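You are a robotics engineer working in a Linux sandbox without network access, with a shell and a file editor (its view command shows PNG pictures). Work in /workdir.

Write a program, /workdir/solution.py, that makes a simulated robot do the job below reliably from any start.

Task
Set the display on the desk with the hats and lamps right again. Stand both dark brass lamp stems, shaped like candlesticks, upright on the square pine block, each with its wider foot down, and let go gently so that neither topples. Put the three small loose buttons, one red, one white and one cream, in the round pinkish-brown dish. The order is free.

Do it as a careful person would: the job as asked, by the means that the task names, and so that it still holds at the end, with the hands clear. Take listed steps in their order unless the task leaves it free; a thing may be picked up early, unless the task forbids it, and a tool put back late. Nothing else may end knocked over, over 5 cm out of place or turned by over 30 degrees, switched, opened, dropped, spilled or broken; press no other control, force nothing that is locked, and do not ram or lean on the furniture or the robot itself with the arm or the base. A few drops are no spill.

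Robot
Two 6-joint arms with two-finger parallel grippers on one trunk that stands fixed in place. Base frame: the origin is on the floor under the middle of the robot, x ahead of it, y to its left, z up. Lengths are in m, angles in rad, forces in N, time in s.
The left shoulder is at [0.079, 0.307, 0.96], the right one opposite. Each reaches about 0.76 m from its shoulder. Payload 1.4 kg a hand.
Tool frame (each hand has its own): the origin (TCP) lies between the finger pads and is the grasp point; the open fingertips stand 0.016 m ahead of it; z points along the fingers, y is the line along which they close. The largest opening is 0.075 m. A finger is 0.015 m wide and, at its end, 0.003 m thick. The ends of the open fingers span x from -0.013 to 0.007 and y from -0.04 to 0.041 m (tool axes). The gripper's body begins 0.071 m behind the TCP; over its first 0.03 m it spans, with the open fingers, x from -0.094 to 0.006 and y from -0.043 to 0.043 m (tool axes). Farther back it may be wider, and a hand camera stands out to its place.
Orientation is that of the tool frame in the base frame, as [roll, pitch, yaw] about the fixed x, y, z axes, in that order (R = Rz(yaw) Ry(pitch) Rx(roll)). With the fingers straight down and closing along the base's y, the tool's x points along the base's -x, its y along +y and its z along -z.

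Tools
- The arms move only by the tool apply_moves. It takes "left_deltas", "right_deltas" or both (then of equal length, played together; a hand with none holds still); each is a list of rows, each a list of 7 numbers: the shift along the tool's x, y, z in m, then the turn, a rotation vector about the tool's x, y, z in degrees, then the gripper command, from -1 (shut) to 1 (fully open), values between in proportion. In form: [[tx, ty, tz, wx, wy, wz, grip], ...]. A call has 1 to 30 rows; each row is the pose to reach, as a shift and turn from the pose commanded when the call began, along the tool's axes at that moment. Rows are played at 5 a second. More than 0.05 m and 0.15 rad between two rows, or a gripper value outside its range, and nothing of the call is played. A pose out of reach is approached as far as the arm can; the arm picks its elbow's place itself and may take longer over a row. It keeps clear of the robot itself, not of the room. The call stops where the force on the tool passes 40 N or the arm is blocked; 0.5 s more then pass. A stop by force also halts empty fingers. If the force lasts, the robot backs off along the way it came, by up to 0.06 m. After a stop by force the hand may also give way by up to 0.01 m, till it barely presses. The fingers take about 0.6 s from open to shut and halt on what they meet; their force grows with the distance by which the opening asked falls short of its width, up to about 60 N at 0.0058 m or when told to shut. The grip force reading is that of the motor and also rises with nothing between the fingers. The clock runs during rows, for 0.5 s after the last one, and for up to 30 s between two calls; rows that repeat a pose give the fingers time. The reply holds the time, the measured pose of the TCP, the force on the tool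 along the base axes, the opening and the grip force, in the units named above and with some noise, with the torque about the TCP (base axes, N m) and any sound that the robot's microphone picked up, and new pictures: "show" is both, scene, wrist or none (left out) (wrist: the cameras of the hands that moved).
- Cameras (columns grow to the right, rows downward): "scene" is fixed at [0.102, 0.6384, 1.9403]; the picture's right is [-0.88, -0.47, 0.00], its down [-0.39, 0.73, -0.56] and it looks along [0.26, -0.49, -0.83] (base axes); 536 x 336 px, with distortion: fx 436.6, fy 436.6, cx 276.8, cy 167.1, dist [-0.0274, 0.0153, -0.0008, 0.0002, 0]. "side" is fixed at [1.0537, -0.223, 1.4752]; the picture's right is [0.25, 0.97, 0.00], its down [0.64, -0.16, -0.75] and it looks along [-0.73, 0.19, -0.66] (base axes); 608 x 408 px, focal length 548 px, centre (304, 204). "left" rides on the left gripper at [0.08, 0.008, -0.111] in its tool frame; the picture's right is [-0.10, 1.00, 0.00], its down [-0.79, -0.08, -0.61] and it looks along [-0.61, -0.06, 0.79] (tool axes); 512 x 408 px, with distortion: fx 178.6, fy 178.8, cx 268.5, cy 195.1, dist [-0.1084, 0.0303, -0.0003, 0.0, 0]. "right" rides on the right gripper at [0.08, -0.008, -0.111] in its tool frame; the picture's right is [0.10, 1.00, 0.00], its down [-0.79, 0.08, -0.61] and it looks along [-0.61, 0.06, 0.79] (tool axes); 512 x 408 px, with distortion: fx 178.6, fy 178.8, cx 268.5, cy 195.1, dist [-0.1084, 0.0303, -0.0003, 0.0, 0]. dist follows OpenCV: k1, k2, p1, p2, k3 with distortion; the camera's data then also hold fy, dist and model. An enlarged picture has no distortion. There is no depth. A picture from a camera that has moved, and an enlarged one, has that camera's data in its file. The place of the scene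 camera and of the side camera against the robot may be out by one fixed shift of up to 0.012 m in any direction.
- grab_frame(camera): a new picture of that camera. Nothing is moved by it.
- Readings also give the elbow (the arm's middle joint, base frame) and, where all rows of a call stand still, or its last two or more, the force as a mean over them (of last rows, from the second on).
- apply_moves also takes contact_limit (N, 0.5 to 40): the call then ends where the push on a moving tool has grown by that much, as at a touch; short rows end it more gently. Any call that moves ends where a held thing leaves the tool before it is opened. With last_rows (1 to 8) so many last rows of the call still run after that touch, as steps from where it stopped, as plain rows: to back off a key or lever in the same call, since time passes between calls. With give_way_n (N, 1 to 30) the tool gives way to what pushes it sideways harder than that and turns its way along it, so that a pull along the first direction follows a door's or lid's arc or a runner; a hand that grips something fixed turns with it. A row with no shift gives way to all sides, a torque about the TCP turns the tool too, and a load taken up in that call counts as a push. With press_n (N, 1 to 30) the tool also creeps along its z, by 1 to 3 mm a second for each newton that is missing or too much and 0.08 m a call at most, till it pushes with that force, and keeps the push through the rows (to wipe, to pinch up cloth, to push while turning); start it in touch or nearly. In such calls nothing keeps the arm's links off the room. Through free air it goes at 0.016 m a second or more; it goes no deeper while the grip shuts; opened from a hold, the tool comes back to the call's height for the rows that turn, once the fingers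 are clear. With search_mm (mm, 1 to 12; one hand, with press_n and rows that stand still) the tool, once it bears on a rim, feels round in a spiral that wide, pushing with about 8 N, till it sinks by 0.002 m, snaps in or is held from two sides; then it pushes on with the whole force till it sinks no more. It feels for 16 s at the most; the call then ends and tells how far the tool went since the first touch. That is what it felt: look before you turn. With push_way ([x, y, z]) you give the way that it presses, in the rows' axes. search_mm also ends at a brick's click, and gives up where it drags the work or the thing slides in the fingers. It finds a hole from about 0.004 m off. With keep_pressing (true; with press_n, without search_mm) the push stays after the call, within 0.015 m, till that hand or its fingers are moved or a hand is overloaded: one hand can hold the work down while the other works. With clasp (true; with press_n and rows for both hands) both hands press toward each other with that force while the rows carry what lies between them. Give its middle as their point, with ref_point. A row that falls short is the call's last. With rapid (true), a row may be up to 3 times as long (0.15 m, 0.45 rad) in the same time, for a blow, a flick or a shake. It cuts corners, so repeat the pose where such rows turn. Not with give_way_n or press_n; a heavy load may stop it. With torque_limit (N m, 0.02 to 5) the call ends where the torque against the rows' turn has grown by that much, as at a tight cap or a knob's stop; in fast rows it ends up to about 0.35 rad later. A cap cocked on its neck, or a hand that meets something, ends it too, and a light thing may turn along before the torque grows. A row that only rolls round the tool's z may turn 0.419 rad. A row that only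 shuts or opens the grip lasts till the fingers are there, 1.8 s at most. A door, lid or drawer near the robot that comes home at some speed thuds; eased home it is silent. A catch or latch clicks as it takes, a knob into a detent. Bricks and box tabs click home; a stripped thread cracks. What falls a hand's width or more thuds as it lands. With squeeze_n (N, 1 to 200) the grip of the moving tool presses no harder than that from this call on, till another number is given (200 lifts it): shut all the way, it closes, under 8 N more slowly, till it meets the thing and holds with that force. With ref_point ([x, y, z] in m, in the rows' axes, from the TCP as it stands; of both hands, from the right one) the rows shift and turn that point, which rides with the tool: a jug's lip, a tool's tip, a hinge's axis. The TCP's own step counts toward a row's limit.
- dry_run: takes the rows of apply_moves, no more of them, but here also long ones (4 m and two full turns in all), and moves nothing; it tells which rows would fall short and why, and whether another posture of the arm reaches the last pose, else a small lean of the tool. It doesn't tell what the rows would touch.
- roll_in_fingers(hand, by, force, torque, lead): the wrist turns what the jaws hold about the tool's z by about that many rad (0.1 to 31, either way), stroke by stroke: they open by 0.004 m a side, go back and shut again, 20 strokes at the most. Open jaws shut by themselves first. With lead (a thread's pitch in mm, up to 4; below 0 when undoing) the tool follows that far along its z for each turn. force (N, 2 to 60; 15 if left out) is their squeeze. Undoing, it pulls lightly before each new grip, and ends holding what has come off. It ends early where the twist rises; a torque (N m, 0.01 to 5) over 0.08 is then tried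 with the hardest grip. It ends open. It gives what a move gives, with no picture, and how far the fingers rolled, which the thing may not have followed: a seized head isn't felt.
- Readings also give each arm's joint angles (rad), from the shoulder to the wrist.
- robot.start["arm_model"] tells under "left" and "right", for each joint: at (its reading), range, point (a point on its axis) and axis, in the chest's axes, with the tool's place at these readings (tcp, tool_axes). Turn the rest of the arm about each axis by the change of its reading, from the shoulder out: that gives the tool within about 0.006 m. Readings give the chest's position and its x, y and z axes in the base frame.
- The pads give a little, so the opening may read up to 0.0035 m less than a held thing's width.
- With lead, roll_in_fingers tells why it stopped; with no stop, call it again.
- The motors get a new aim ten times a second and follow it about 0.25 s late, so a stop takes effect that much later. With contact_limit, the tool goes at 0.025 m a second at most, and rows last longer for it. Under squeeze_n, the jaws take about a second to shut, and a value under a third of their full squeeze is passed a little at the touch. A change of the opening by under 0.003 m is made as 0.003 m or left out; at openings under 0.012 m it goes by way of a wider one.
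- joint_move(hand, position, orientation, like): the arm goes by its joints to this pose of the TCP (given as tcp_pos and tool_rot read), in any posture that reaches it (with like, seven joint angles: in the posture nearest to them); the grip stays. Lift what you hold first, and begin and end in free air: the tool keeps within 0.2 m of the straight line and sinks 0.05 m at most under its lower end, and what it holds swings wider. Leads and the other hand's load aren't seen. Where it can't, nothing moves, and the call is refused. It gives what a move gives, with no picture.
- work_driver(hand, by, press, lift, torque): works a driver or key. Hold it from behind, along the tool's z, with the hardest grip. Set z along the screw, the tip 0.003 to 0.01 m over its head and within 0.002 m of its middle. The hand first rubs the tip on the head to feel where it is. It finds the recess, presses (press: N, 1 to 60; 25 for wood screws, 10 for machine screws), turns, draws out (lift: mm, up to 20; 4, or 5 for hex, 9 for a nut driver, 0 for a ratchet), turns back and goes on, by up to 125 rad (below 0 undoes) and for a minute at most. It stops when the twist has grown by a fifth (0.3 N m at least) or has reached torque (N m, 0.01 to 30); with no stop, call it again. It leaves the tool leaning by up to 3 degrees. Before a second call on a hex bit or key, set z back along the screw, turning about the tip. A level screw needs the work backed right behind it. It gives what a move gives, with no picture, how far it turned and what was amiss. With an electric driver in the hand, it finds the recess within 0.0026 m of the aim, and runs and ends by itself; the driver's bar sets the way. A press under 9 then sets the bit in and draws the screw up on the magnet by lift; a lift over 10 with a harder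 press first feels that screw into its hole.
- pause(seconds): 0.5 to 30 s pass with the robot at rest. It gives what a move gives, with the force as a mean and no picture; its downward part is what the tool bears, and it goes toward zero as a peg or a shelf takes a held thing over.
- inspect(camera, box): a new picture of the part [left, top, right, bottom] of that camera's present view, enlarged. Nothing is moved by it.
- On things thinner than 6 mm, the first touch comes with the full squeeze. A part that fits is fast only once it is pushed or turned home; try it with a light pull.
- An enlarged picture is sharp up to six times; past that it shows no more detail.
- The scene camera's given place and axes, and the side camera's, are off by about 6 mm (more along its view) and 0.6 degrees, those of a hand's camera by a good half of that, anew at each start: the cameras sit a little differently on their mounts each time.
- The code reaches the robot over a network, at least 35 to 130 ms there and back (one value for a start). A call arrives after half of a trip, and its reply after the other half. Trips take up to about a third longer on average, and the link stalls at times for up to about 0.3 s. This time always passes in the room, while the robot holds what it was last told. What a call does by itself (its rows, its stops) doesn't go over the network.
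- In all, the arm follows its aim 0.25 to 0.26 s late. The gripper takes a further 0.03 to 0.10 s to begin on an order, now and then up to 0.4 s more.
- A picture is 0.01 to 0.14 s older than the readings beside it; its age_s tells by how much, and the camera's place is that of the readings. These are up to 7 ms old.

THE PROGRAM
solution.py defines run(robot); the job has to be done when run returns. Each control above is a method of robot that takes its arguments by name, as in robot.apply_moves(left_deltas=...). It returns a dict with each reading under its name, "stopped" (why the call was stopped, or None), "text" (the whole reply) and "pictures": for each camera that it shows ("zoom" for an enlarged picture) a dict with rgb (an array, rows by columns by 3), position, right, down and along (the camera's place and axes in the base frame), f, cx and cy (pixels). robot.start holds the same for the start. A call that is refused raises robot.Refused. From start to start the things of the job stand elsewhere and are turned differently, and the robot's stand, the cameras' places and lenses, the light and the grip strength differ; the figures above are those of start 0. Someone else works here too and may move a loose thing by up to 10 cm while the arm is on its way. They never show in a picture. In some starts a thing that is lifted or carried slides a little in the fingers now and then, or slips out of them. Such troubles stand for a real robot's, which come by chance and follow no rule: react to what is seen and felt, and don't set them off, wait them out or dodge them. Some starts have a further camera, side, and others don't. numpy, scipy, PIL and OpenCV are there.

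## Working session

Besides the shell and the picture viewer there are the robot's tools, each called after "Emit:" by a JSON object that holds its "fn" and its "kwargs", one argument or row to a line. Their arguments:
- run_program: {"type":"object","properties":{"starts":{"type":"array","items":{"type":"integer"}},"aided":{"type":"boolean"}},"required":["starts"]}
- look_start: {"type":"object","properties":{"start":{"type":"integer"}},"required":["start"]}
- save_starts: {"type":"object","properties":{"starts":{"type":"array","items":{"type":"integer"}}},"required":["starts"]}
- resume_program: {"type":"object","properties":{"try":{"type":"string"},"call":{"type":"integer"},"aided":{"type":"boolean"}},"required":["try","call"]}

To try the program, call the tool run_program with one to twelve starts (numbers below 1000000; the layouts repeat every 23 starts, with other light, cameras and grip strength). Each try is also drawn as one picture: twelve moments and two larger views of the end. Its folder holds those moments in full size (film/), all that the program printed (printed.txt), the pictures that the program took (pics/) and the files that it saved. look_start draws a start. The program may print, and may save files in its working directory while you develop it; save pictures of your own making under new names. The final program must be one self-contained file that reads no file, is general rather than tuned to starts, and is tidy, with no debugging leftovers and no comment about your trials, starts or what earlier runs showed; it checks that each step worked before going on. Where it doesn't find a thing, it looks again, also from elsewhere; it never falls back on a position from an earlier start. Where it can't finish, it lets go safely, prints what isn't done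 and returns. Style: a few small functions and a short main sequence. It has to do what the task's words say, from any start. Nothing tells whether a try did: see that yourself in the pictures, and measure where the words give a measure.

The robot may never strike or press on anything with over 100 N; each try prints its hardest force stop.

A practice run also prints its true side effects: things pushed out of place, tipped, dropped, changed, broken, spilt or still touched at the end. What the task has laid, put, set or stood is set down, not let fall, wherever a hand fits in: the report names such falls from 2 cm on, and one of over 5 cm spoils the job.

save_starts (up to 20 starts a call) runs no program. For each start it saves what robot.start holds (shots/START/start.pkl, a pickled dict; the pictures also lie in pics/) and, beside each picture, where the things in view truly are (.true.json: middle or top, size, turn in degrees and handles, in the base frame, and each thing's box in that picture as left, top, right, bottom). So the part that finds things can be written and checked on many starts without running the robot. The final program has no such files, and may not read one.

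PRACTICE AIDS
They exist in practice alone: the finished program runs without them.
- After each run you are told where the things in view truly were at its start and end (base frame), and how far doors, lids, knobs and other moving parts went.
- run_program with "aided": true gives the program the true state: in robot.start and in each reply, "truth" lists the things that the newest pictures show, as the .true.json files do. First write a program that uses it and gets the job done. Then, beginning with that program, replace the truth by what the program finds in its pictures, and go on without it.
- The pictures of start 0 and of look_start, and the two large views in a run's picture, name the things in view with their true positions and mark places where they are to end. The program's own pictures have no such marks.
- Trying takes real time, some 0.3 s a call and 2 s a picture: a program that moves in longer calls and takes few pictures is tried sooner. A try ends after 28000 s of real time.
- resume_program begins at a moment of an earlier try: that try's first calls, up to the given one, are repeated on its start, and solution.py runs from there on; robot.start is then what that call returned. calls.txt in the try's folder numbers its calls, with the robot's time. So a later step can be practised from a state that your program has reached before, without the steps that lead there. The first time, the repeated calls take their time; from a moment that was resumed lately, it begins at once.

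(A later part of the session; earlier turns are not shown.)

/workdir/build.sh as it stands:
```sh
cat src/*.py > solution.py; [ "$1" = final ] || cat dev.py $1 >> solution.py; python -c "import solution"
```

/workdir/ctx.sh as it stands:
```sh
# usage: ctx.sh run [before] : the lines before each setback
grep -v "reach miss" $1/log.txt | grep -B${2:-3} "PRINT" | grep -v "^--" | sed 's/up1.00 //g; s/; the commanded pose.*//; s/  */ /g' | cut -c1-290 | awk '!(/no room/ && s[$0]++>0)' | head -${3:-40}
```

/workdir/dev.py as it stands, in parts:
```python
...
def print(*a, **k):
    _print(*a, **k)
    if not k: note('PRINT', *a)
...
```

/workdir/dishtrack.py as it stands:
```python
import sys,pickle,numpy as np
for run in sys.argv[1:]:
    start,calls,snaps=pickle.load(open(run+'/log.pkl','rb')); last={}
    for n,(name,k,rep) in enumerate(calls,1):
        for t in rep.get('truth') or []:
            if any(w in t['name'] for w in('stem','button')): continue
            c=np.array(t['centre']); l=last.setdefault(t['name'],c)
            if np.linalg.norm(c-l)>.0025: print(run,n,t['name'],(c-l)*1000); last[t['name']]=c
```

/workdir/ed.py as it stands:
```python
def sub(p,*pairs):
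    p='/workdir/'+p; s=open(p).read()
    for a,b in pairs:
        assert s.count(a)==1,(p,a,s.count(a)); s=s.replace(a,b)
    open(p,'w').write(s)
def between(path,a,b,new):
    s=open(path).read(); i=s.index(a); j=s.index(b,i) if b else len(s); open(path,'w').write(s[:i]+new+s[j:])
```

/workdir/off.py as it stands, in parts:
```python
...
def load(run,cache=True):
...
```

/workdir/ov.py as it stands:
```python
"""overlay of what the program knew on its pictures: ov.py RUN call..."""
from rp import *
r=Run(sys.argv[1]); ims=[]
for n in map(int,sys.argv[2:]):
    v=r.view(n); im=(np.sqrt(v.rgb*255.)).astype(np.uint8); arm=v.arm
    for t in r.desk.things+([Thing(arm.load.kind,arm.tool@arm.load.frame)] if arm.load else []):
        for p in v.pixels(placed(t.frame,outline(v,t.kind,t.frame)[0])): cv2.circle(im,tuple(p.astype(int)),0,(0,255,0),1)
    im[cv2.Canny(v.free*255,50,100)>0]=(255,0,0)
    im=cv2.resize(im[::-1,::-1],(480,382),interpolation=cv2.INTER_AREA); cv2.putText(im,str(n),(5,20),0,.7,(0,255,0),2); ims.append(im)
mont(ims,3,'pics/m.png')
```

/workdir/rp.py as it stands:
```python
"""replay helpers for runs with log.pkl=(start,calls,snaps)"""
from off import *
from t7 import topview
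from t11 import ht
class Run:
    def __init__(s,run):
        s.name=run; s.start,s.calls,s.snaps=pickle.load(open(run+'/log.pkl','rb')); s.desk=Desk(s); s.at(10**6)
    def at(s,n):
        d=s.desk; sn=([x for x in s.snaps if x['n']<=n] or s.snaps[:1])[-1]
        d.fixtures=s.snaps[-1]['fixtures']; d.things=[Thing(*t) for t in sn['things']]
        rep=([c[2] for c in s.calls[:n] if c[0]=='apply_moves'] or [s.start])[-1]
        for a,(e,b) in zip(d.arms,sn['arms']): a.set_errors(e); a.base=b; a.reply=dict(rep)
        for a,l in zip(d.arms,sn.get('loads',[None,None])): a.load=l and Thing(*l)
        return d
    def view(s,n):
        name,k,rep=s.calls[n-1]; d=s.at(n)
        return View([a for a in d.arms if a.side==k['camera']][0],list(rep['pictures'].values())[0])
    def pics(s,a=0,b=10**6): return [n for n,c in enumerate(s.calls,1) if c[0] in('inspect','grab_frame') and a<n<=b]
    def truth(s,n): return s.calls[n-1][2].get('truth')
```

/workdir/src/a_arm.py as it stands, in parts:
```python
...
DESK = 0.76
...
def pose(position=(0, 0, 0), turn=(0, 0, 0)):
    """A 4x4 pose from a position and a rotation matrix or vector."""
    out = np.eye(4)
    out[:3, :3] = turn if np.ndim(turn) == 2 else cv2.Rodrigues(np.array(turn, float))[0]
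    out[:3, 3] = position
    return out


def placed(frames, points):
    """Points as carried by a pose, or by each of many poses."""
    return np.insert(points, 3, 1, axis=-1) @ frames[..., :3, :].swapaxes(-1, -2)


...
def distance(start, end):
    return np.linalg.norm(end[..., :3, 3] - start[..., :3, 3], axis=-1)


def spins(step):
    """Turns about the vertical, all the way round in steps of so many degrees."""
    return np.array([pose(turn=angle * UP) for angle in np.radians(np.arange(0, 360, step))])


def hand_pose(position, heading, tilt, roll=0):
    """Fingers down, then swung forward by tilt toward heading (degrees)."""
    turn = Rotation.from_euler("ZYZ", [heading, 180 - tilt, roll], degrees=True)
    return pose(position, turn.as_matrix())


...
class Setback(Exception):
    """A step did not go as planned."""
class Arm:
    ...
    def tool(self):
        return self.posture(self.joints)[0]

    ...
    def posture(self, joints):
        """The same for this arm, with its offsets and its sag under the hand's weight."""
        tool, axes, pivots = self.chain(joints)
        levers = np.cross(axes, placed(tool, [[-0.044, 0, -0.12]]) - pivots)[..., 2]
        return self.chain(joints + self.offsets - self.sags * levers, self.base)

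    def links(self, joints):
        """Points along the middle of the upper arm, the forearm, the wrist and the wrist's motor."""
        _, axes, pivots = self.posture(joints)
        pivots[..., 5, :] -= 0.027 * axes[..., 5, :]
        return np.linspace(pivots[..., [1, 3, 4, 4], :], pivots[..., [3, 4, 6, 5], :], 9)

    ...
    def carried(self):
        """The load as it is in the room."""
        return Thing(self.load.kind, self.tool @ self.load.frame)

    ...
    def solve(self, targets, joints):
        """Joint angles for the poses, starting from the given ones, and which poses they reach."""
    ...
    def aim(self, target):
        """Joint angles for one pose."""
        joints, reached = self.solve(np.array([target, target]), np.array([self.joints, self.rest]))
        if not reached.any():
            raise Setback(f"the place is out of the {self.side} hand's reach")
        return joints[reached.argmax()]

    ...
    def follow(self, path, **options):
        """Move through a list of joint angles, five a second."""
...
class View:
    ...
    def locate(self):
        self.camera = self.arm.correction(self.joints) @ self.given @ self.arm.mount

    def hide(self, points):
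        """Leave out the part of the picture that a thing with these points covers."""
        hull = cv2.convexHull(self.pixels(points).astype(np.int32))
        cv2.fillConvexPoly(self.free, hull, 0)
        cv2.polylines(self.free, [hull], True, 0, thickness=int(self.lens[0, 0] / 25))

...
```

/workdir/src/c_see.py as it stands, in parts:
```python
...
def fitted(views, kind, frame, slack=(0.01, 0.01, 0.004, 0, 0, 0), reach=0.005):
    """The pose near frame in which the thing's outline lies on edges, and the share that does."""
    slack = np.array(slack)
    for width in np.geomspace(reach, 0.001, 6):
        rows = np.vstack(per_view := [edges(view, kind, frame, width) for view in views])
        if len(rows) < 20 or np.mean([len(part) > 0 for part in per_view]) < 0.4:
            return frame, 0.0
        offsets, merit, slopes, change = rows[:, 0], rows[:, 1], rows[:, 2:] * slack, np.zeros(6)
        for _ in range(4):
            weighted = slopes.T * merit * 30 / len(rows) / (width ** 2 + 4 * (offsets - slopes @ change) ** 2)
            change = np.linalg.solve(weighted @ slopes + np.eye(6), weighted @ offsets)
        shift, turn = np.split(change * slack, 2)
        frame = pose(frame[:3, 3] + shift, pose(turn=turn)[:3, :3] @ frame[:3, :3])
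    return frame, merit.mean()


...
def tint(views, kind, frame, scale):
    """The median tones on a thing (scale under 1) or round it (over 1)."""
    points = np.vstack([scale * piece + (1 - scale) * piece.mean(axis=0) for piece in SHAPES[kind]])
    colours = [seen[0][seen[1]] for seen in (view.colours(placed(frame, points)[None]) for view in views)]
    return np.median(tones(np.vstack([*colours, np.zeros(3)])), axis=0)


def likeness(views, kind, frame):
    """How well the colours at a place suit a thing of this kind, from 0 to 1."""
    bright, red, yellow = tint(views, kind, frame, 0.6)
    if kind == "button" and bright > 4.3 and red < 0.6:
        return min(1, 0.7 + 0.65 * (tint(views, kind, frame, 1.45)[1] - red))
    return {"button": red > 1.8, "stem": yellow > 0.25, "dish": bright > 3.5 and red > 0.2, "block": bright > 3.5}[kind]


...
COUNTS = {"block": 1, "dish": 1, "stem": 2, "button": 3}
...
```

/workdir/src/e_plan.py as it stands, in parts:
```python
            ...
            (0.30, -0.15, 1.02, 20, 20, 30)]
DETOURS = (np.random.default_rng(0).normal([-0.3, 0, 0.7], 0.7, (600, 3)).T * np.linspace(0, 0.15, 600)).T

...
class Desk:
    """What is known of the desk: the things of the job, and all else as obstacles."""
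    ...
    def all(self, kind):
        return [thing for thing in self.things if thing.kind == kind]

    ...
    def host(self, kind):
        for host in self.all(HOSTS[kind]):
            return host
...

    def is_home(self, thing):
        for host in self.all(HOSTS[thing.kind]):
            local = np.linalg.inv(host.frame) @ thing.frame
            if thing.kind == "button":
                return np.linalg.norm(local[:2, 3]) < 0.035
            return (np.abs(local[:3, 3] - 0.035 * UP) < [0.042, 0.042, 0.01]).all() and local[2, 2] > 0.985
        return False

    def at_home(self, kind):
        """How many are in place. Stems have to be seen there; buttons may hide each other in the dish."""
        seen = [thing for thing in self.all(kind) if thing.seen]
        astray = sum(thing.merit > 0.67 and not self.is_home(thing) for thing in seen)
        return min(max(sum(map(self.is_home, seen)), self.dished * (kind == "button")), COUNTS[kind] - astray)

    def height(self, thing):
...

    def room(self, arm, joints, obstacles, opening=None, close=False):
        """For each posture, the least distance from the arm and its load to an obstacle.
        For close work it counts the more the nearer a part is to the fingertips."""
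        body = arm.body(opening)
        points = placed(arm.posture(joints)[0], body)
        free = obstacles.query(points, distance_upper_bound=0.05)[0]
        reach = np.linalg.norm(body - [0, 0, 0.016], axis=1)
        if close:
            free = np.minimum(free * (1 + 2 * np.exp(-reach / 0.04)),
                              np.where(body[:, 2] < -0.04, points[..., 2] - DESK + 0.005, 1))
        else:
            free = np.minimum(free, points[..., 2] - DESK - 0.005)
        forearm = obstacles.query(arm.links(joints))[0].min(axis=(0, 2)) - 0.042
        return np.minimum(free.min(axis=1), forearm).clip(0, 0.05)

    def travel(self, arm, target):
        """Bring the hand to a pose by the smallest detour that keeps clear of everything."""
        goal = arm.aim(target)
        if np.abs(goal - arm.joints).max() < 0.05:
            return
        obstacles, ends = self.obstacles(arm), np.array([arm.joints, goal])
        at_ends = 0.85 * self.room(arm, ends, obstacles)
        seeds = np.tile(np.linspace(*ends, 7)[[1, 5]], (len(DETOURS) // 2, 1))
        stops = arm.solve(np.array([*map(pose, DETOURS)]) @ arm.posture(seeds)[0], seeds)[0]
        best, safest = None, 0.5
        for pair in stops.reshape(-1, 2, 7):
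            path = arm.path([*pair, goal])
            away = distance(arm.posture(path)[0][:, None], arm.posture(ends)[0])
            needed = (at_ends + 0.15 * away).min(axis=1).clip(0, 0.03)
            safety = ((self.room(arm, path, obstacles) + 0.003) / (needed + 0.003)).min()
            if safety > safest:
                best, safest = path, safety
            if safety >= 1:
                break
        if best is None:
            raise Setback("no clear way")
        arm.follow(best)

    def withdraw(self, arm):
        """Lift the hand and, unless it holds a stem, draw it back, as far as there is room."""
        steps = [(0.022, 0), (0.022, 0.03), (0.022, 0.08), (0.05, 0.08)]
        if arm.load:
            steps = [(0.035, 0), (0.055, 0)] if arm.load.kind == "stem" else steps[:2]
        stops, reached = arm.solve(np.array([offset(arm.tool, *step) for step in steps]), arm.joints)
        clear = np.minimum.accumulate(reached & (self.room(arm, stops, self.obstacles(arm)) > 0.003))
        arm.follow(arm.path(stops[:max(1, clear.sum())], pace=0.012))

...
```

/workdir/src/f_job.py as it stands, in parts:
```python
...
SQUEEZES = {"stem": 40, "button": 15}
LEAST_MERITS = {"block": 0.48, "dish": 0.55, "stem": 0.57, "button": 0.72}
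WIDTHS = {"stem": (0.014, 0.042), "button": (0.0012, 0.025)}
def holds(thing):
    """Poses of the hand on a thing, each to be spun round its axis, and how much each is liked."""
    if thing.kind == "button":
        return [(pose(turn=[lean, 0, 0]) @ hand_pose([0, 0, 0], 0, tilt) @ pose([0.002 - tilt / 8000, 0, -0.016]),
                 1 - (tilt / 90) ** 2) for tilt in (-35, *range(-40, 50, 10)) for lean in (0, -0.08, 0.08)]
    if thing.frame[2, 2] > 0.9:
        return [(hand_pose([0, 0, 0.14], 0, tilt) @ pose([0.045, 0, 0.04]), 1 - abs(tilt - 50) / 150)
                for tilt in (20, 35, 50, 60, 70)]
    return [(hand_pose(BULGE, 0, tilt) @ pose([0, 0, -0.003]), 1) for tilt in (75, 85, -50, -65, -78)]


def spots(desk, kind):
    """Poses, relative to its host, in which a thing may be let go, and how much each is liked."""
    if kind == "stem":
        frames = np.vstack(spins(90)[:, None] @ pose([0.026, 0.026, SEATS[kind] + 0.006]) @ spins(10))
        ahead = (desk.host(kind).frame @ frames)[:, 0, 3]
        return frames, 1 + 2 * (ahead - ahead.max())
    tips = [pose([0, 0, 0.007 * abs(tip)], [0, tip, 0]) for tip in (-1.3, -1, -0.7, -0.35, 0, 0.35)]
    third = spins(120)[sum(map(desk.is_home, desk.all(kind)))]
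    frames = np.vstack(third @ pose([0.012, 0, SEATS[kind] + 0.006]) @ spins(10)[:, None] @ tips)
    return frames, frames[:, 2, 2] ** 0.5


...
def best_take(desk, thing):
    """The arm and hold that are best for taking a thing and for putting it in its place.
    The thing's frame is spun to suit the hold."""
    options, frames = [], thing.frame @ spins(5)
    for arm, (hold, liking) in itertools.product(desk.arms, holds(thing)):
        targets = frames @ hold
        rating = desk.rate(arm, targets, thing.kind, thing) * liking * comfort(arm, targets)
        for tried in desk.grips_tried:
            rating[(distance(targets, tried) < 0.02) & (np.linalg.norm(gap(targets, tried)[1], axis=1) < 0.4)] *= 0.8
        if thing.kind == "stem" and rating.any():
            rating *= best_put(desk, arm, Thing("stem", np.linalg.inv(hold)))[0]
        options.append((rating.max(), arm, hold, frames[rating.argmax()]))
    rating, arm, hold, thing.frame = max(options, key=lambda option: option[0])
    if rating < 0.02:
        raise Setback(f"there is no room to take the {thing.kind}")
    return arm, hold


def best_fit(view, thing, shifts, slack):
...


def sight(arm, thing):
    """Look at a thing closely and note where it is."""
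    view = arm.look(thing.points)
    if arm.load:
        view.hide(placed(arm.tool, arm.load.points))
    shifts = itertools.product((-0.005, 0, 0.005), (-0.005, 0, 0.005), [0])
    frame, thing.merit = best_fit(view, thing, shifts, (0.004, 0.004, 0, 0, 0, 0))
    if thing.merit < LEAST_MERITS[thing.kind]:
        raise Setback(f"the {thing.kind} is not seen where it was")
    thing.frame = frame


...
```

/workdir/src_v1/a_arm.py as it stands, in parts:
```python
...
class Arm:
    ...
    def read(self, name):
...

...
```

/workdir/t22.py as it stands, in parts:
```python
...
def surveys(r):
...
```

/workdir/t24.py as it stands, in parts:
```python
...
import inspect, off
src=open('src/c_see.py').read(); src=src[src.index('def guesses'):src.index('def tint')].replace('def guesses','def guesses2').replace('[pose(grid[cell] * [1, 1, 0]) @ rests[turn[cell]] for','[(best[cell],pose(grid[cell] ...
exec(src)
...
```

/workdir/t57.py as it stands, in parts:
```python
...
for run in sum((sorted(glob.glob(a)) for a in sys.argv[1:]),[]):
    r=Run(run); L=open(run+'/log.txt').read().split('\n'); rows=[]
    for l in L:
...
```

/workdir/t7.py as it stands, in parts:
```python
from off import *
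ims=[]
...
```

View /workdir/pics/m.png

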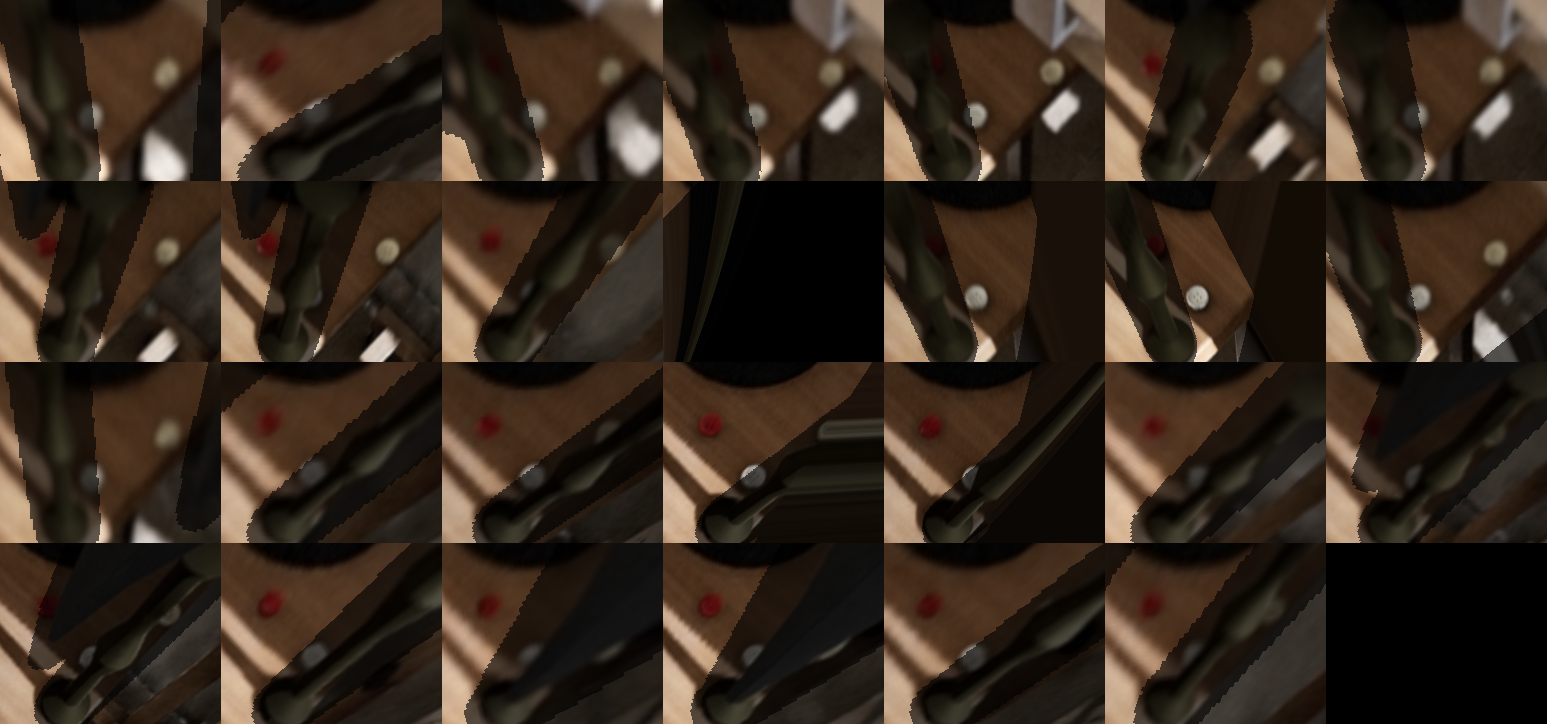

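```bash
cd /workdir && export OMP_NUM_THREADS=1 && cp -r src src_v3 && cat > e1.py <<'E'
import ed
ed.sub('src/c_see.py',("for part in per_view]) < 0.4:","for part in per_view]) < 0.25:"))
ed.sub('src/e_plan.py',
("return np.linalg.norm(local[:2, 3]) < 0.035","return np.linalg.norm(local[:2, 3]) < 0.035 and local[2, 3] < 0.02"),
('''        seen = [thing for thing in self.all(kind) if thing.seen]
        astray = sum(thing.merit > 0.67 and not self.is_home(thing) for thing in seen)
        return min(max(sum(map(self.is_home, seen)), self.dished * (kind == "button")), COUNTS[kind] - astray)
''','''        if kind == "stem":
            return sum(stem.seen and self.is_home(stem) for stem in self.all(kind))
        plain = [self.is_home(button) for button in self.all(kind) if button.merit > 0.67]
        return min(max(plain.count(True), self.dished), COUNTS[kind] - plain.count(False))
'''))
ed.sub('src/f_job.py',
('''        return [(pose(turn=[lean, 0, 0]) @ hand_pose([0, 0, 0], 0, tilt) @ pose([0.002 - tilt / 8000, 0, -0.016]),
                 1 - (tilt / 90) ** 2) for tilt in (-35, *range(-40, 50, 10)) for lean in (0, -0.08, 0.08)]
''','''        return [(pose(turn=[lean, 0, 0]) @ hand_pose([0, 0, 0], 0, tilt) @ pose([0.002 - tilt / 8000, 0, -0.016]),
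                 1 - (tilt / 90) ** 2 * (1 + 20 * abs(lean)))
                for lean in (0, -0.04, 0.04, -0.08, 0.08) for tilt in (0, 10, -10, 20, -20, 30, -30, -35, 37, -38)]
'''),
('''    options, frames = [], thing.frame @ spins(5)
    for arm, (hold, liking) in itertools.product(desk.arms, holds(thing)):
        targets = frames @ hold
''','''    options, frames = [], thing.frame @ spins(3)
    for (hold, liking), arm in itertools.product(holds(thing), desk.arms):
        if any(option[0] > liking for option in options):
            continue
        targets = frames @ hold
'''),
('''    shifts = itertools.product((-0.005, 0, 0.005), (-0.005, 0, 0.005), [0])
    frame, thing.merit = best_fit(view, thing, shifts, (0.004, 0.004, 0, 0, 0, 0))
''','''    slack = np.array([0.004, 0.004, 0.003 * (thing.kind != "button"), 0, 0, 0])  # too small to tell its distance
    shifts = np.unique(1.25 * slack[:3] * list(itertools.product((-1, 0, 1), repeat=3)), axis=0)
    frame, thing.merit = best_fit(view, thing, shifts, slack)
'''))
E
python e1.py; sh build.sh; cat > t59.py <<'E'
# new sight on logged sights
from rp import *
import re,glob,solution
solution.LEAST_MERITS={k:0 for k in LEAST_MERITS}
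res={}
for run in sum((sorted(glob.glob(a)) for a in sys.argv[1:]),[]):
    r=Run(run); L=open(run+'/log.txt').read().split('\n')
    for i,l in enumerate(L):
        m=re.match(r'\s+best_fit sight (\w+) .* m([\d.]+)',l); k=re.match(r'(\d+) ',L[i-1])
        if m and k and m[1]!='button' and r.calls[int(k[1])-1][0]=='inspect':
            n=int(k[1]); v=r.view(n); arm=v.arm; arm.look=lambda p,v=v:v
            if 'release' in L[i-2]:
                j=max(j for j in range(i) if 'release/grip' in L[j]); r.at(int(L[j].split()[0])-1); t=arm.carried(); t.frame=pose([*t.frame[:2,3],r.desk.host('stem').frame[2,3]+.035]); r.at(n); key='placed'
            else: t=min(r.desk.all(m[1]),key=lambda t:distance(t.frame,arm.tool)); key=m[1]
            if m[1]=='stem': arm.load=None
            f=t.frame; sight(arm,t); res.setdefault(key,[]).append((round(float(t.merit),2),float(m[2]),run[5:].replace('start',''),n,np.round((t.frame-f)[:3,3]*1000).astype(int).tolist()))
for k,v in res.items():
    v.sort(); print(k,len(v),'median',v[len(v)//2][0],v[:5],'\n   most z',sorted(v,key=lambda x:-abs(x[4][2]))[:3])
E
(python t59.py 'runs/013_*' > o1.txt 2>&1 & python t59.py 'runs/014_*' > o2.txt 2>&1; wait); cat o1.txt o2.txt
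```

```text
stem 67 median 0.8 [(0.61, 0.48, '014_42', 534, [-3, -3, 6]), (0.67, 0.54, '014_42', 564, [-7, 1, 8]), (0.68, 0.56, '014_42', 591, [-5, 0, 7]), (0.7, 0.57, '014_42', 470, [-5, 2, 8]), (0.7, 0.7, '014_28', 77, [-2, 2, 0])] 
   most z [(0.75, 0.55, '014_42', 113, [-8, 3, 9]), (0.78, 0.59, '014_42', 109, [-5, 1, 9]), (0.79, 0.57, '014_42', 302, [-7, 2, 9])]
block 44 median 0.91 [(0.5, 0.43, '014_45', 172, [2, -4, 2]), (0.62, 0.54, '014_45', 166, [-4, -5, 3]), (0.81, 0.45, '014_42', 153, [-6, 5, 6]), (0.82, 0.45, '014_42', 309, [-3, 4, 6]), (0.82, 0.63, '014_34', 71, [2, -2, -2])] 
   most z [(0.81, 0.45, '014_42', 153, [-6, 5, 6]), (0.82, 0.45, '014_42', 309, [-3, 4, 6]), (0.93, 0.73, '014_45', 217, [0, 2, 4])]
placed 20 median 0.83 [(0.76, 0.68, '014_28', 98, [3, 0, -2]), (0.76, 0.71, '014_34', 75, [0, 1, -1]), (0.81, 0.75, '014_45', 227, [-7, 0, 7]), (0.81, 0.81, '014_38', 77, [-2, -2, 0]), (0.81, 0.81, '014_39', 101, [-9, -5, 0])] 
   most z [(0.81, 0.75, '014_45', 227, [-7, 0, 7]), (0.83, 0.72, '014_40', 75, [-4, 4, 3]), (0.86, 0.77, '014_33', 73, [-9, 4, 3])]
dish 56 median 0.91 [(0.76, 0.76, '014_37', 200, [13, 4, 0]), (0.81, 0.7, '014_37', 204, [16, 6, -2]), (0.81, 0.73, '014_28', 177, [1, 1, -2]), (0.82, 0.8, '014_28', 133, [1, 2, -1]), (0.83, 0.71, '014_37', 169, [-6, -1, -2])] 
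   most z [(0.88, 0.72, '014_41', 237, [-1, -2, -3]), (0.81, 0.7, '014_37', 204, [16, 6, -2]), (0.81, 0.73, '014_28', 177, [1, 1, -2])]
```

```bash
cd /workdir && export OMP_NUM_THREADS=1 && python ov.py runs/014_start45 166 172 217 && grep -v "reach miss" runs/014_start45/log.txt | sed 's/up1.00 //g; s/; the commanded pose.*//; s/  */ /g' | grep -E "take_stock|PRINT|best_take|^16[0-9] |^17[0-9] " | cut -c1-250; python dishtrack.py runs/014_start37 2>&1 | head -12
```

```text
 take_stock 27v block [452.2 58.5 760.1] m0.84; dish [486.6 -71. 759.2] m0.82; stem [562.1 180. 759.4] m0.78; stem [ 436. -173.1 761.4] m0.70; button [ 534.4 -281.2 759.7] m0.93; button [ 514.6 -152.6 761. ] m0.81; button [ 651.3 -121.6 756.6] m0.61 
 best_take stem left [563.8 179.6 839.2] h-15 t50.0 l0.0 rate 0.98 (16s)
 best_take stem right [ 437.7 -172.9 841.2] h5 t50.0 l0.0 rate 0.98 (6s)
 best_take button right [ 513.7 -149.2 776.6] h-75 t10.0 l0.0 rate 0.97 (17s)
PRINT Looking again: there is no room to take the button
 take_stock 16v block [437.4 44.3 759.8] m0.56; dish [486.3 -70.6 758.7] m0.84; stem [492.7 55.5 794.5] m0.84; stem [417.4 61.5 795.9] m0.82; button [ 535. -281.2 758.9] m0.97; button [503.2 -73.2 759.5] m0.88; button [ 458.9 -239.6 758.7] m0.86 (24s
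 best_take stem right [492.6 57.2 874.3] h95 t50.0 l0.0 rate 0.37 (5s)
160 336s take/reach r 2 [491. 52.7 871.7] h95 t49.6 l0.6 w67.6 g0 [-7 -4 0] 
161 337s take/reach r 2 [493.1 53.9 870.4] h95 t49.9 l-0.0 w67.6 g0 [-2 -1 0] 
162 339s take/grip r 3 [492.2 54.6 870.8] h95 t49.8 l-0.0 w35.6 g37 [-4 -3 0] 
163 342s take/withdraw r 11 [488.9 50.9 914.1] h95 t48.7 l1.7 w35.6 g37 [-6 -3 -4] 
164 true brass stem [493. 62. 910.] tilt 2
165 350s put/travel r 19 [436.5 7.5 911.1] h85 t49.0 l1.1 w35.6 g37 [ 6 2 -2] 
166 true brass stem [441. 18. 907.] tilt 1
167 true brass stem [441. 18. 907.] tilt 1
168 352s put/reach r 4 [434.8 6.5 892.2] h84 t50.1 l0.0 w35.6 g37 [ 4 2 -2] 
169 352s put/reach r 2 [435.2 6.4 890. ] h85 t50.2 l-0.6 w35.6 g37 [ 1 1 -1] 
170 354s put/reach r 2 [433.2 5.2 880.8] h85 t50.1 l-0.5 w35.6 g37 [0 0 0] 
171 355s put/touch_down r 6 [433.5 4.6 870.7] h85 t50.6 l-0.7 w35.6 g37 [-1 0 0] 
172 true brass stem [437. 17. 868.] tilt 1
PRINT Looking again: the block is not seen where it was
173 true brass stem [437. 17. 868.] tilt 1
174 361s put_back/touch_down r 25 [434. 5. 870.4] h85 t51.8 l-0.8 w35.6 g37 [0 0 3] 
175 364s release/grip r 8 [435.8 5.9 868.3] h85 t52.2 l-1.6 w67.6 g0 [-2 -1 1] 
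176 367s release/withdraw r 14 [428.9 -57.6 954.5] h85 t51.0 l-0.8 w67.6 g0 [-1 0 -2] 
 take_stock 15v block [452.6 58.8 759.4] m0.76; dish [486.2 -70.4 759.5] m0.84; stem [417.8 61.5 795.8] m0.75; stem [435.4 7.9 795.7] m0.69; button [ 533.9 -280.9 760.2] m0.91; button [ 458.1 -239.9 760. ] m0.89; button [503.2 -71.1 761.3] m0.84 (27s
 best_take stem left [425.6 34.8 882.7] h-70 t20.0 l0.0 rate 0.48 (4s)
 best_take button right [ 457.1 -238.9 776.3] h25 t-10.0 l-4.6 rate 0.81 (12s)
 best_take button right [ 533.5 -279.7 776.8] h110 t-20.0 l0.0 rate 0.87 (10s)
 take_stock 16v block [452.2 58.4 759.9] m0.83; dish [486.1 -71.4 758.6] m0.83; stem [492. 57.8 794.4] m0.84; stem [417.3 61.1 795.8] m0.83; button [483.5 -56.2 762.2] m0.90; button [482.2 -79.3 763.8] m0.85; button [502. -73.1 761.9] m0.79 (23s)
```

View /workdir/pics/m.png

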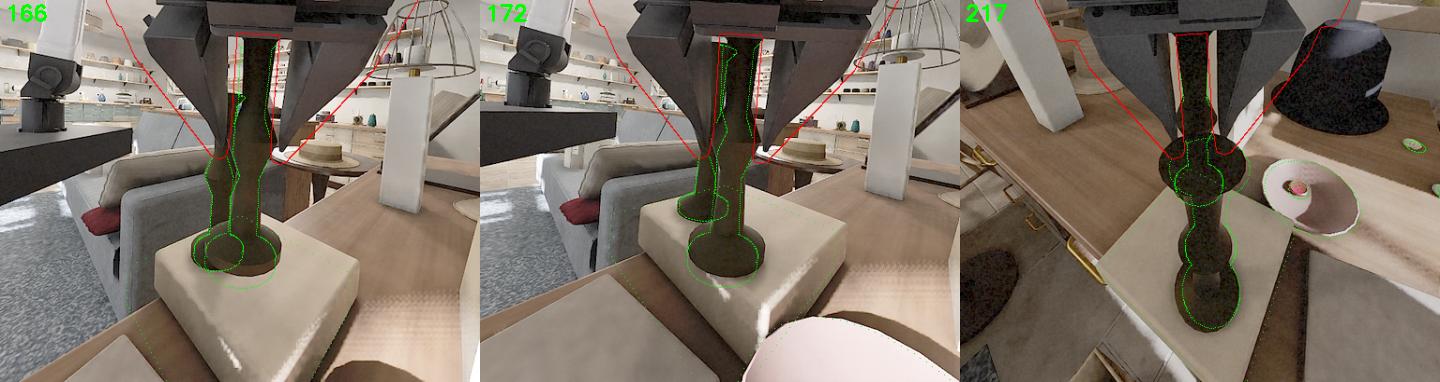

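```bash
cd /workdir && export OMP_NUM_THREADS=1 && cat > t60.py <<'E'
# tints of the things in each stock-taking
from rp import *
from t22 import surveys
import glob
res={}
for run in sum((sorted(glob.glob(a)) for a in sys.argv[1:]),[]):
    r=Run(run); S=surveys(r)
    for ns in [S[0][-24:]]+S[1:3]:
        views=[r.view(n) for n in ns]; d=r.at(0); hosts=d.all('block')+d.all('dish'); d=r.at(ns[-1]+3)
        for v in views: v.locate()
        for t in hosts+d.all('stem')+d.all('button'):
            if t.kind=='button' and fitted(views,'button',t.frame)[1]<0.5: continue
            a=tint(views,t.kind,t.frame,0.6); k=t.kind
            if k=='button': k+=('R' if a[1]>1.2 else 'P')+('home' if d.is_home(t) else '')
            res.setdefault(k,[]).append((*a,float(likeness(views,t.kind,t.frame)),run[5:].replace('start','')))
            if t.kind=='stem':
                for v in views: v.hide(t.points)
for k,v in sorted(res.items()):
    A=np.array([x[:4] for x in v]); print(k,len(v),*[np.round(np.sort(A[:,i])[[0,1,2,len(v)//2,-2,-1]],2) for i in range(4)],[x[4] for x in v if x[3]<.5])
E
(python t60.py 'runs/013_*' 'runs/010_*' > o1.txt 2>&1 & python t60.py 'runs/014_*' 'runs/009_*' > o2.txt 2>&1; wait); cat o1.txt o2.txt | sed 's/  */ /g'
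```

```text
block 53 [3.49 3.51 4.47 4.87 5.09 5.11] [0.35 0.37 0.37 0.46 0.57 0.57] [0.4 0.4 0.4 0.46 0.51 0.52] [0. 1. 1. 1. 1. 1.] ['010_8']
buttonP 84 [4.8 4.83 4.84 5.06 5.58 5.58] [0. 0. 0. 0.16 0.5 0.54] [0. 0.01 0.01 0.16 0.48 0.48] [0.88 0.92 0.95 1. 1. 1. ] []
buttonPhome 20 [4.52 5.46 5.49 5.53 5.58 5.58] [-0.02 -0. 0. 0.02 0.12 0.33] [-0.01 -0. -0. 0.01 0.08 0.42] [0.73 0.94 0.95 1. 1. 1. ] []
buttonR 39 [3.44 3.53 3.56 3.85 4.85 4.86] [2.25 2.34 2.38 3.08 3.55 3.62] [-0.19 -0.17 -0.16 0.15 0.39 0.39] [1. 1. 1. 1. 1. 1.] []
buttonRhome 11 [4.63 4.68 4.68 4.72 4.83 4.85] [2.19 2.31 2.49 2.57 2.79 2.84] [-0.25 -0.22 -0.21 -0.18 -0.16 -0.12] [1. 1. 1. 1. 1. 1.] []
dish 53 [4.17 4.43 4.44 4.91 5.27 5.29] [0.32 0.44 0.44 0.57 0.92 0.93] [0.02 0.06 0.06 0.14 0.31 0.37] [1. 1. 1. 1. 1. 1.] []
stem 105 [2.92 2.93 2.95 3.09 4.23 4.25] [0.24 0.27 0.27 0.52 0.76 0.78] [0.49 0.49 0.51 0.61 0.8 0.8 ] [1. 1. 1. 1. 1. 1.] []
block 48 [3.12 3.2 3.49 4.82 5.01 5.02] [0.35 0.35 0.37 0.46 0.58 0.59] [0.39 0.4 0.41 0.46 0.52 0.53] [0. 0. 0. 1. 1. 1.] ['014_39', '014_40', '014_45']
buttonP 71 [4.07 4.39 4.4 5.02 5.54 5.58] [0. 0. 0.01 0.26 0.54 0.57] [-0.19 0. 0.01 0.21 0.46 0.5 ] [0. 0.81 0.83 1. 1. 1. ] ['009_11']
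buttonPhome 18 [5.42 5.48 5.49 5.53 5.59 5.59] [0. 0. 0. 0.04 0.08 0.16] [-0. 0. 0. 0.02 0.09 0.11] [0.95 0.96 0.98 1. 1. 1. ] []
buttonR 26 [3.45 3.52 3.54 3.82 4.94 4.95] [1.98 2.02 2.13 3.16 3.45 3.46] [-0.23 -0.2 -0.2 0.24 0.35 0.35] [1. 1. 1. 1. 1. 1.] []
buttonRhome 18 [4.52 4.53 4.57 4.75 4.82 4.89] [2.04 2.24 2.33 2.59 2.8 2.91] [-0.31 -0.26 -0.25 -0.18 -0.13 -0.12] [1. 1. 1. 1. 1. 1.] []
dish 48 [4.25 4.26 4.3 4.92 5.23 5.24] [0.4 0.41 0.43 0.59 0.93 0.94] [0.03 0.05 0.05 0.14 0.35 0.36] [1. 1. 1. 1. 1. 1.] []
stem 94 [2.79 2.85 2.86 3.05 4.18 4.22] [0.22 0.26 0.28 0.48 0.7 0.74] [0.34 0.39 0.41 0.6 0.79 0.8 ] [1. 1. 1. 1. 1. 1.] []
```

```bash
cd /workdir && export OMP_NUM_THREADS=1; cat > e1.py <<'E'
import ed
ed.sub('src/c_see.py',("bright > 4.3 and red < 0.6:","bright > 4.1 and red < 0.75:"),
('''{"button": red > 1.8, "stem": yellow > 0.25, "dish": bright > 3.5 and red > 0.2, "block": bright > 3.5}[kind]''',
 '''{"button": red > 1.6, "stem": yellow > 0.2, "dish": bright > 3.5 and red > 0.15, "block": True}[kind]'''))
ed.sub('src/f_job.py',('{"block": 0.48, "dish": 0.55, "stem": 0.57, "button": 0.72}','{"block": 0.65, "dish": 0.6, "stem": 0.58, "button": 0.72}'))
E
python e1.py; sh build.sh; cat > t61.py <<'E'
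# travel planners on logged travels
from rp import *
import re,glob,time,solution
NUDGES=np.random.default_rng(0).normal([-0.15,0,0.3],0.7,(400,1,3))*np.random.default_rng(1).uniform(0,1,(400,3,1))**2*np.random.default_rng(2).choice([0.02,0.05,0.15],(400,1,1))
def travel2(self, arm, target):
    goal = arm.aim(target)
    obstacles, ends = self.obstacles(arm), np.array([arm.joints, goal])
    at_ends, tools = 0.85 * self.room(arm, ends, obstacles), arm.posture(ends)[0]
    stops, least = np.linspace(*ends, 7)[1::2], np.inf
    for nudges in [np.zeros((3,3)),*NUDGES]:
        trial = arm.solve(np.array([*map(pose, nudges)]) @ arm.posture(stops)[0], stops)[0]
        path = arm.path([*trial, goal]); along=arm.posture(path)[0]
        needed = (at_ends + 0.15 * distance(along[:, None], tools)).min(axis=1).clip(0, 0.03)
        risks = (1 - (self.room(arm, path, obstacles) + 0.003) / (needed + 0.003)).clip(0)
        high = (along[:,2,3]-tools[:,2,3].max()-0.005).clip(0)*bool(arm.load)
        cost = (risks**2).sum()+W*(high**2).sum()+2*risks.max()**2
        if cost < least: stops, least, worst = trial, cost, risks.max()
        if cost < 0.005: break
    if worst>0.5: raise Setback("no clear way")
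    arm.follow(arm.path([*stops, goal]))
W=float(sys.argv[1])
for run in sum((sorted(glob.glob(a)) for a in sys.argv[3:]),[]):
    r=Run(run); L=open(run+'/log.txt').read().split('\n'); rows=[]
    tr={int(m[1]):m[2] for l in L if (m:=re.match(r'(\d+) \S+ %s/travel (\w)'%sys.argv[2],l))}
    for n,s in list(tr.items())[:7]:
        if n-1 in tr: continue
        e=n
        while e+1 in tr: e+=1
        d=r.at(e); arm=d.arms[s=='l']; target=arm.tool; d=r.at(n-1); out=[]
        for f in (Desk.travel,travel2):
            got=[]; arm.follow=got.append; t=time.time()
            try: f(d,arm,target)
            except Setback as x: out.append('FAIL'); continue
            p=got[0]; room=d.room(arm,p,d.obstacles(arm)); T=arm.posture(p)[0]
            z=(placed(T,arm.load.points)[...,2].min(1)-DESK).max() if arm.load else T[:,2,3].max()-DESK
            out.append(f"{len(p)}r z{z*1000:.0f} c{room[2:-2].min()*1000:.0f} {time.time()-t:.0f}s")
        rows.append((arm.load.kind[0] if arm.load else '')+' > '.join(out))
    print(run[5:].replace('start',''),' | '.join(rows),flush=True)
E
(python t61.py 50 put 'runs/014_*3?' > o1.txt 2>&1 & python t61.py 50 put 'runs/014_*4?' > o2.txt 2>&1; wait); cat o1.txt o2.txt | sed 's/  */ /g'
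```

```text
014_33 s11r z81 c30 0s > 12r z81 c31 0s | s15r z87 c30 1s > 15r z87 c29 0s | b9r z57 c22 0s > 15r z59 c23 11s | b26r z130 c31 5s > 24r z62 c24 26s | b14r z61 c29 1s > 18r z54 c30 24s
014_34 s21r z77 c23 2s > 27r z80 c28 8s | s15r z85 c33 0s > 16r z85 c33 0s | b12r z52 c21 1s > 12r z50 c20 16s | b15r z58 c29 1s > 16r z52 c26 12s | b35r z88 c25 3s > 35r z57 c22 26s
014_37 s14r z87 c25 1s > 19r z89 c21 2s | s20r z84 c27 1s > 19r z81 c30 0s | b13r z59 c22 1s > 23r z54 c18 17s | b31r z98 c27 3s > 25r z43 c15 18s
014_38 s9r z92 c24 1s > 12r z94 c20 0s | s15r z103 c31 2s > 16r z80 c31 1s | b18r z66 c28 1s > 22r z69 c26 21s | b21r z63 c27 1s > 22r z67 c23 21s | b24r z117 c39 4s > 23r z64 c23 23s
014_39 s11r z80 c31 1s > 12r z81 c32 1s | s12r z87 c33 1s > 13r z87 c33 0s | b11r z59 c32 1s > 12r z59 c23 15s | b10r z59 c30 1s > 24r z61 c26 17s | b27r z95 c34 4s > 22r z57 c22 20s
014_40 s8r z94 c31 1s > 13r z101 c41 3s | s14r z86 c34 0s > 15r z86 c34 0s | b11r z72 c31 1s > 21r z52 c28 15s | b11r z62 c28 1s > 22r z53 c23 17s | b21r z116 c35 2s > 19r z53 c25 14s
014_41 s10r z84 c28 0s > 10r z84 c25 0s | s14r z90 c31 1s > 15r z90 c29 0s | b8r z63 c30 0s > 16r z56 c25 12s | b21r z63 c29 1s > 22r z69 c23 18s | b32r z141 c29 6s > 36r z56 c21 23s
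014_42 s19r z99 c29 1s > 18r z99 c34 0s | s21r z101 c33 5s > 28r z91 c14 7s | b39r z127 c26 5s > 44r z60 c19 34s | b13r z61 c28 1s > 21r z53 c25 13s | s23r z99 c33 5s > 44r z90 c23 6s | b12r z41 c10 1s > 33r z42 c16 36s
014_45 s9r z82 c30 0s > 11r z93 c30 0s | s14r z91 c32 0s > 15r z91 c32 0s | b23r z53 c24 3s > 29r z48 c22 36s | s19r z83 c21 3s > 27r z82 c18 1s | s20r z98 c8 2s > 19r z76 c13 6s | b17r z60 c25 3s > 26r z61 c26 31s | b20r z120 c33 5s > 18r z65 c26 27s
```

```bash
cd /workdir && export OMP_NUM_THREADS=1 && cat > t62.py <<'E'
from rp import *
import re,glob
res={}
for run in sorted(glob.glob('runs/01[34]_*')):
    r=Run(run); L=open(run+'/log.txt').read().split('\n')
    for l in L:
        m=re.match(r'(\d+) \S+ (put|take)/travel (\w)',l)
        if m and 'stopped' not in l:
            n=int(m[1]); d=r.at(n-1); arm=d.arms[m[3]=='l']; x=np.array(r.calls[n-1][1][arm.side+'_deltas'])[-1]
            T=arm.tool@pose(x[:3],np.radians(x[3:6])); w=arm.width; r.at(n)
            res.setdefault(m[2]+('' if m[2]=='take' else 'B' if w<0.023 else 'S'),[]).append((arm.tool-T)[:3,3]*1000)
for k,v in res.items(): print(k,len(v),*[np.round(np.percentile(np.array(v)[:,i],[0,10,50,90,100])) for i in range(3)])
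E
python t62.py
```

```text
take 151 [-17.  -9.  -0.  10.  25.] [-13.  -8.   2.   8.  27.] [-19.  -7.   5.  16.  31.]
putS 47 [-15.  -8.  -1.   6.  12.] [-11.  -7.  -2.  13.  15.] [-21. -16.   1.  12.  18.]
putB 66 [-8. -2.  4. 13. 21.] [-10.  -5.   0.   4.   7.] [-10.   2.  10.  19.  24.]
```

```bash
cd /workdir && export OMP_NUM_THREADS=1 && cat > e1.py <<'E'
import ed
ed.between('src/e_plan.py','DETOURS = (','RISES = ','')
ed.between('src/e_plan.py','    def room(self','    def withdraw','''    def room(self, arm, joints, obstacles, opening=None, close=False):
        """For each posture, the least distance from the arm and its load to an obstacle.
        In close work, and with a button, it counts the more the nearer a part is to the fingertips."""
        body = arm.body(opening)
        points = placed(arm.posture(joints)[0], body)
        gain = 2 if close else 0.7 * (arm.load is not None and arm.load.kind == "button")
        free = obstacles.query(points, distance_upper_bound=0.05)[0]
        free *= 1 + gain * np.exp(-np.linalg.norm(body - [0, 0, 0.016], axis=1) / 0.04)
        above = points[..., 2] - DESK + (np.where(body[:, 2] < -0.04, 0.005, 1) if close else -0.005)
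        forearm = obstacles.query(arm.links(joints))[0].min(axis=(0, 2)) - 0.042
        return np.min([free.min(axis=1), above.min(axis=1), forearm], axis=0).clip(0, 0.05)

    def travel(self, arm, target):
        """Bring the hand to a pose, on a way that is bent till it clears everything and keeps a load low."""
        goal = arm.aim(target)
        if np.abs(goal - arm.joints).max() < 0.05:
            return
        obstacles, ends = self.obstacles(arm), np.array([arm.joints, goal])
        at_ends, tools = 0.85 * self.room(arm, ends, obstacles), arm.posture(ends)[0]
        stops, least = np.linspace(*ends, 7)[1::2], np.inf
        for bend in BENDS:
            trial = arm.solve(np.array([*map(pose, bend)]) @ arm.posture(stops)[0], stops)[0]
            along = arm.posture(path := arm.path([*trial, goal]))[0]
            needed = (at_ends + 0.15 * distance(along[:, None], tools)).min(axis=1).clip(0, 0.03)
            risks = (needed - self.room(arm, path, obstacles)).clip(0) / (needed + 0.003)
            rises = (along[:, 2, 3] - tools[:, 2, 3].max() - 0.01).clip(0) * bool(arm.load)
            flaws = risks @ risks + 2 * risks.max() ** 2 + 100 * rises @ rises
            if (cost := flaws + 0.003 * len(path)) < least:
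                stops, least, worst = trial, cost, risks.max()
                if flaws < 0.01:
                    break
        if worst > 0.5:
            raise Setback("there is no clear way")
        arm.follow(arm.path([*stops, goal]))

''')
ed.sub('src/e_plan.py',('RISES = ','''# Trial shifts for the three stops of a way: none at first, then of mixed sizes, mostly up and back.
BENDS = (np.random.default_rng(0).normal([-0.2, 0, 0.4], 0.6, (300, 3, 3)).T * (np.arange(300) % 12) ** 2 / 1200).T
RISES = '''))
E
python e1.py; sh build.sh; cat src_v3/*.py > old3.py; cat > t61.py <<'E'
# old and new travel planners on logged travels
from rp import *
import re,glob,time,old3
S=[]
for run in sum((sorted(glob.glob(a)) for a in sys.argv[2:]),[]):
    r=Run(run); L=open(run+'/log.txt').read().split('\n')
    tr={int(m[1]):m[2] for l in L if (m:=re.match(r'(\d+) \S+ %s/travel (\w)'%sys.argv[1],l))}
    for n,s in list(tr.items())[:8]:
        if n-1 in tr: continue
        e=n
        while e+1 in tr: e+=1
        d=r.at(e-1); arm=d.arms[s=='l']; x=np.array(r.calls[e-1][1][arm.side+'_deltas'])[-1]; target=arm.tool@pose(x[:3],np.radians(x[3:6])); d=r.at(n-1); out=[]
        for f in (old3.Desk.travel,Desk.travel):
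            got=[]; arm.follow=got.append; t=time.time(); d.__dict__.pop('room',0)
            if f is not Desk.travel: d.room=lambda *a:old3.Desk.room(d,*a)
            try: f(d,arm,target)
            except (Setback,old3.Setback) as x: out+=[0,0,0,0]; print('FAIL',run,n,f.__module__,x); continue
            p=got[0]; room=old3.Desk.room(d,arm,p,d.obstacles(arm)); T=arm.posture(p)[0]
            z=(placed(T,arm.load.points)[...,2].min(1)-DESK).max() if arm.load else T[:,2,3].max()-DESK
            out+=[len(p),z*1000,room[2:-2].min()*1000,time.time()-t]
        S.append((arm.load.kind if arm.load else 'none',out))
for k in {k for k,_ in S}:
    A=np.array([o for j,o in S if j==k]); print(k,len(A))
    for i,name in enumerate(['rows','height','clear','time']): print('  ',name,*[np.percentile(A[:,i+j],[0,10,50,90,100]).round().astype(int) for j in(0,4)])
E
(python t61.py put 'runs/014_*' > o1.txt 2>&1 & python t61.py take 'runs/014_*' > o2.txt 2>&1; wait); cat o1.txt o2.txt | sed 's/  */ /g'
```

```text
stem 23
 rows [ 9 10 15 20 25] [10 10 16 40 68]
 height [ 71 76 86 98 141] [ 69 77 89 102 107]
 clear [ 8 23 31 32 33] [20 23 30 38 44]
 time [0 0 1 3 8] [ 0 0 0 10 19]
button 29
 rows [10 10 19 35 55] [10 12 19 36 43]
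 height [ 44 49 58 111 128] [34 40 45 52 57]
 clear [11 19 24 32 37] [ 7 12 15 19 23]
 time [0 1 1 5 7] [ 0 0 4 20 21]
FAIL runs/014_start41 223 old3 the place is out of the right hand's reach
FAIL runs/014_start41 223 off the place is out of the right hand's reach
none 58
 rows [ 0 11 18 27 70] [ 0 12 21 39 104]
 height [ 0 133 228 242 313] [ 0 135 231 259 418]
 clear [ 0 26 38 50 50] [ 0 28 39 50 50]
 time [ 0 0 0 2 10] [0 0 0 0 2]
```

```bash
cd /workdir && export OMP_NUM_THREADS=1 && cat > e1.py <<'E'
import ed
ed.between('src/e_plan.py','            flaws = risks','        if worst > 0.5','''            cost = risks @ risks + 2 * risks.max() ** 2 + 100 * rises @ rises + 0.003 * (len(path) - direct)
            if cost < least:
                stops, least, worst = trial, cost, risks.max()
            if cost < 0.02:
                break
''')
ed.sub('src/e_plan.py',("stops, least = np.linspace(*ends, 7)[1::2], np.inf","stops, least, direct = np.linspace(*ends, 7)[1::2], np.inf, len(arm.path([goal]))"))
E
python e1.py; sh build.sh
(python t61.py put 'runs/014_*' > o1.txt 2>&1 & python t61.py take 'runs/014_*' 'runs/013_*' > o2.txt 2>&1; wait); cat o1.txt o2.txt | sed 's/  */ /g'
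```

```text
stem 23
 rows [ 9 10 15 20 25] [10 10 15 22 39]
 height [ 71 76 86 98 141] [ 69 77 88 99 107]
 clear [ 8 23 31 32 33] [ 9 24 31 38 47]
 time [0 0 1 3 7] [ 0 0 0 20 30]
button 29
 rows [10 10 19 35 55] [ 9 11 19 36 43]
 height [ 44 49 58 111 128] [34 40 46 52 57]
 clear [11 19 24 32 37] [ 7 11 15 20 23]
 time [0 1 1 5 7] [ 0 0 3 19 21]
FAIL runs/014_start41 223 old3 the place is out of the right hand's reach
FAIL runs/014_start41 223 off the place is out of the right hand's reach
none 121
 rows [ 0 11 18 27 70] [ 0 12 20 30 44]
 height [ 0 124 228 244 313] [ 0 124 231 257 456]
 clear [ 0 26 38 50 50] [ 0 26 39 50 50]
 time [0 0 0 2 9] [ 0 0 0 6 26]
```

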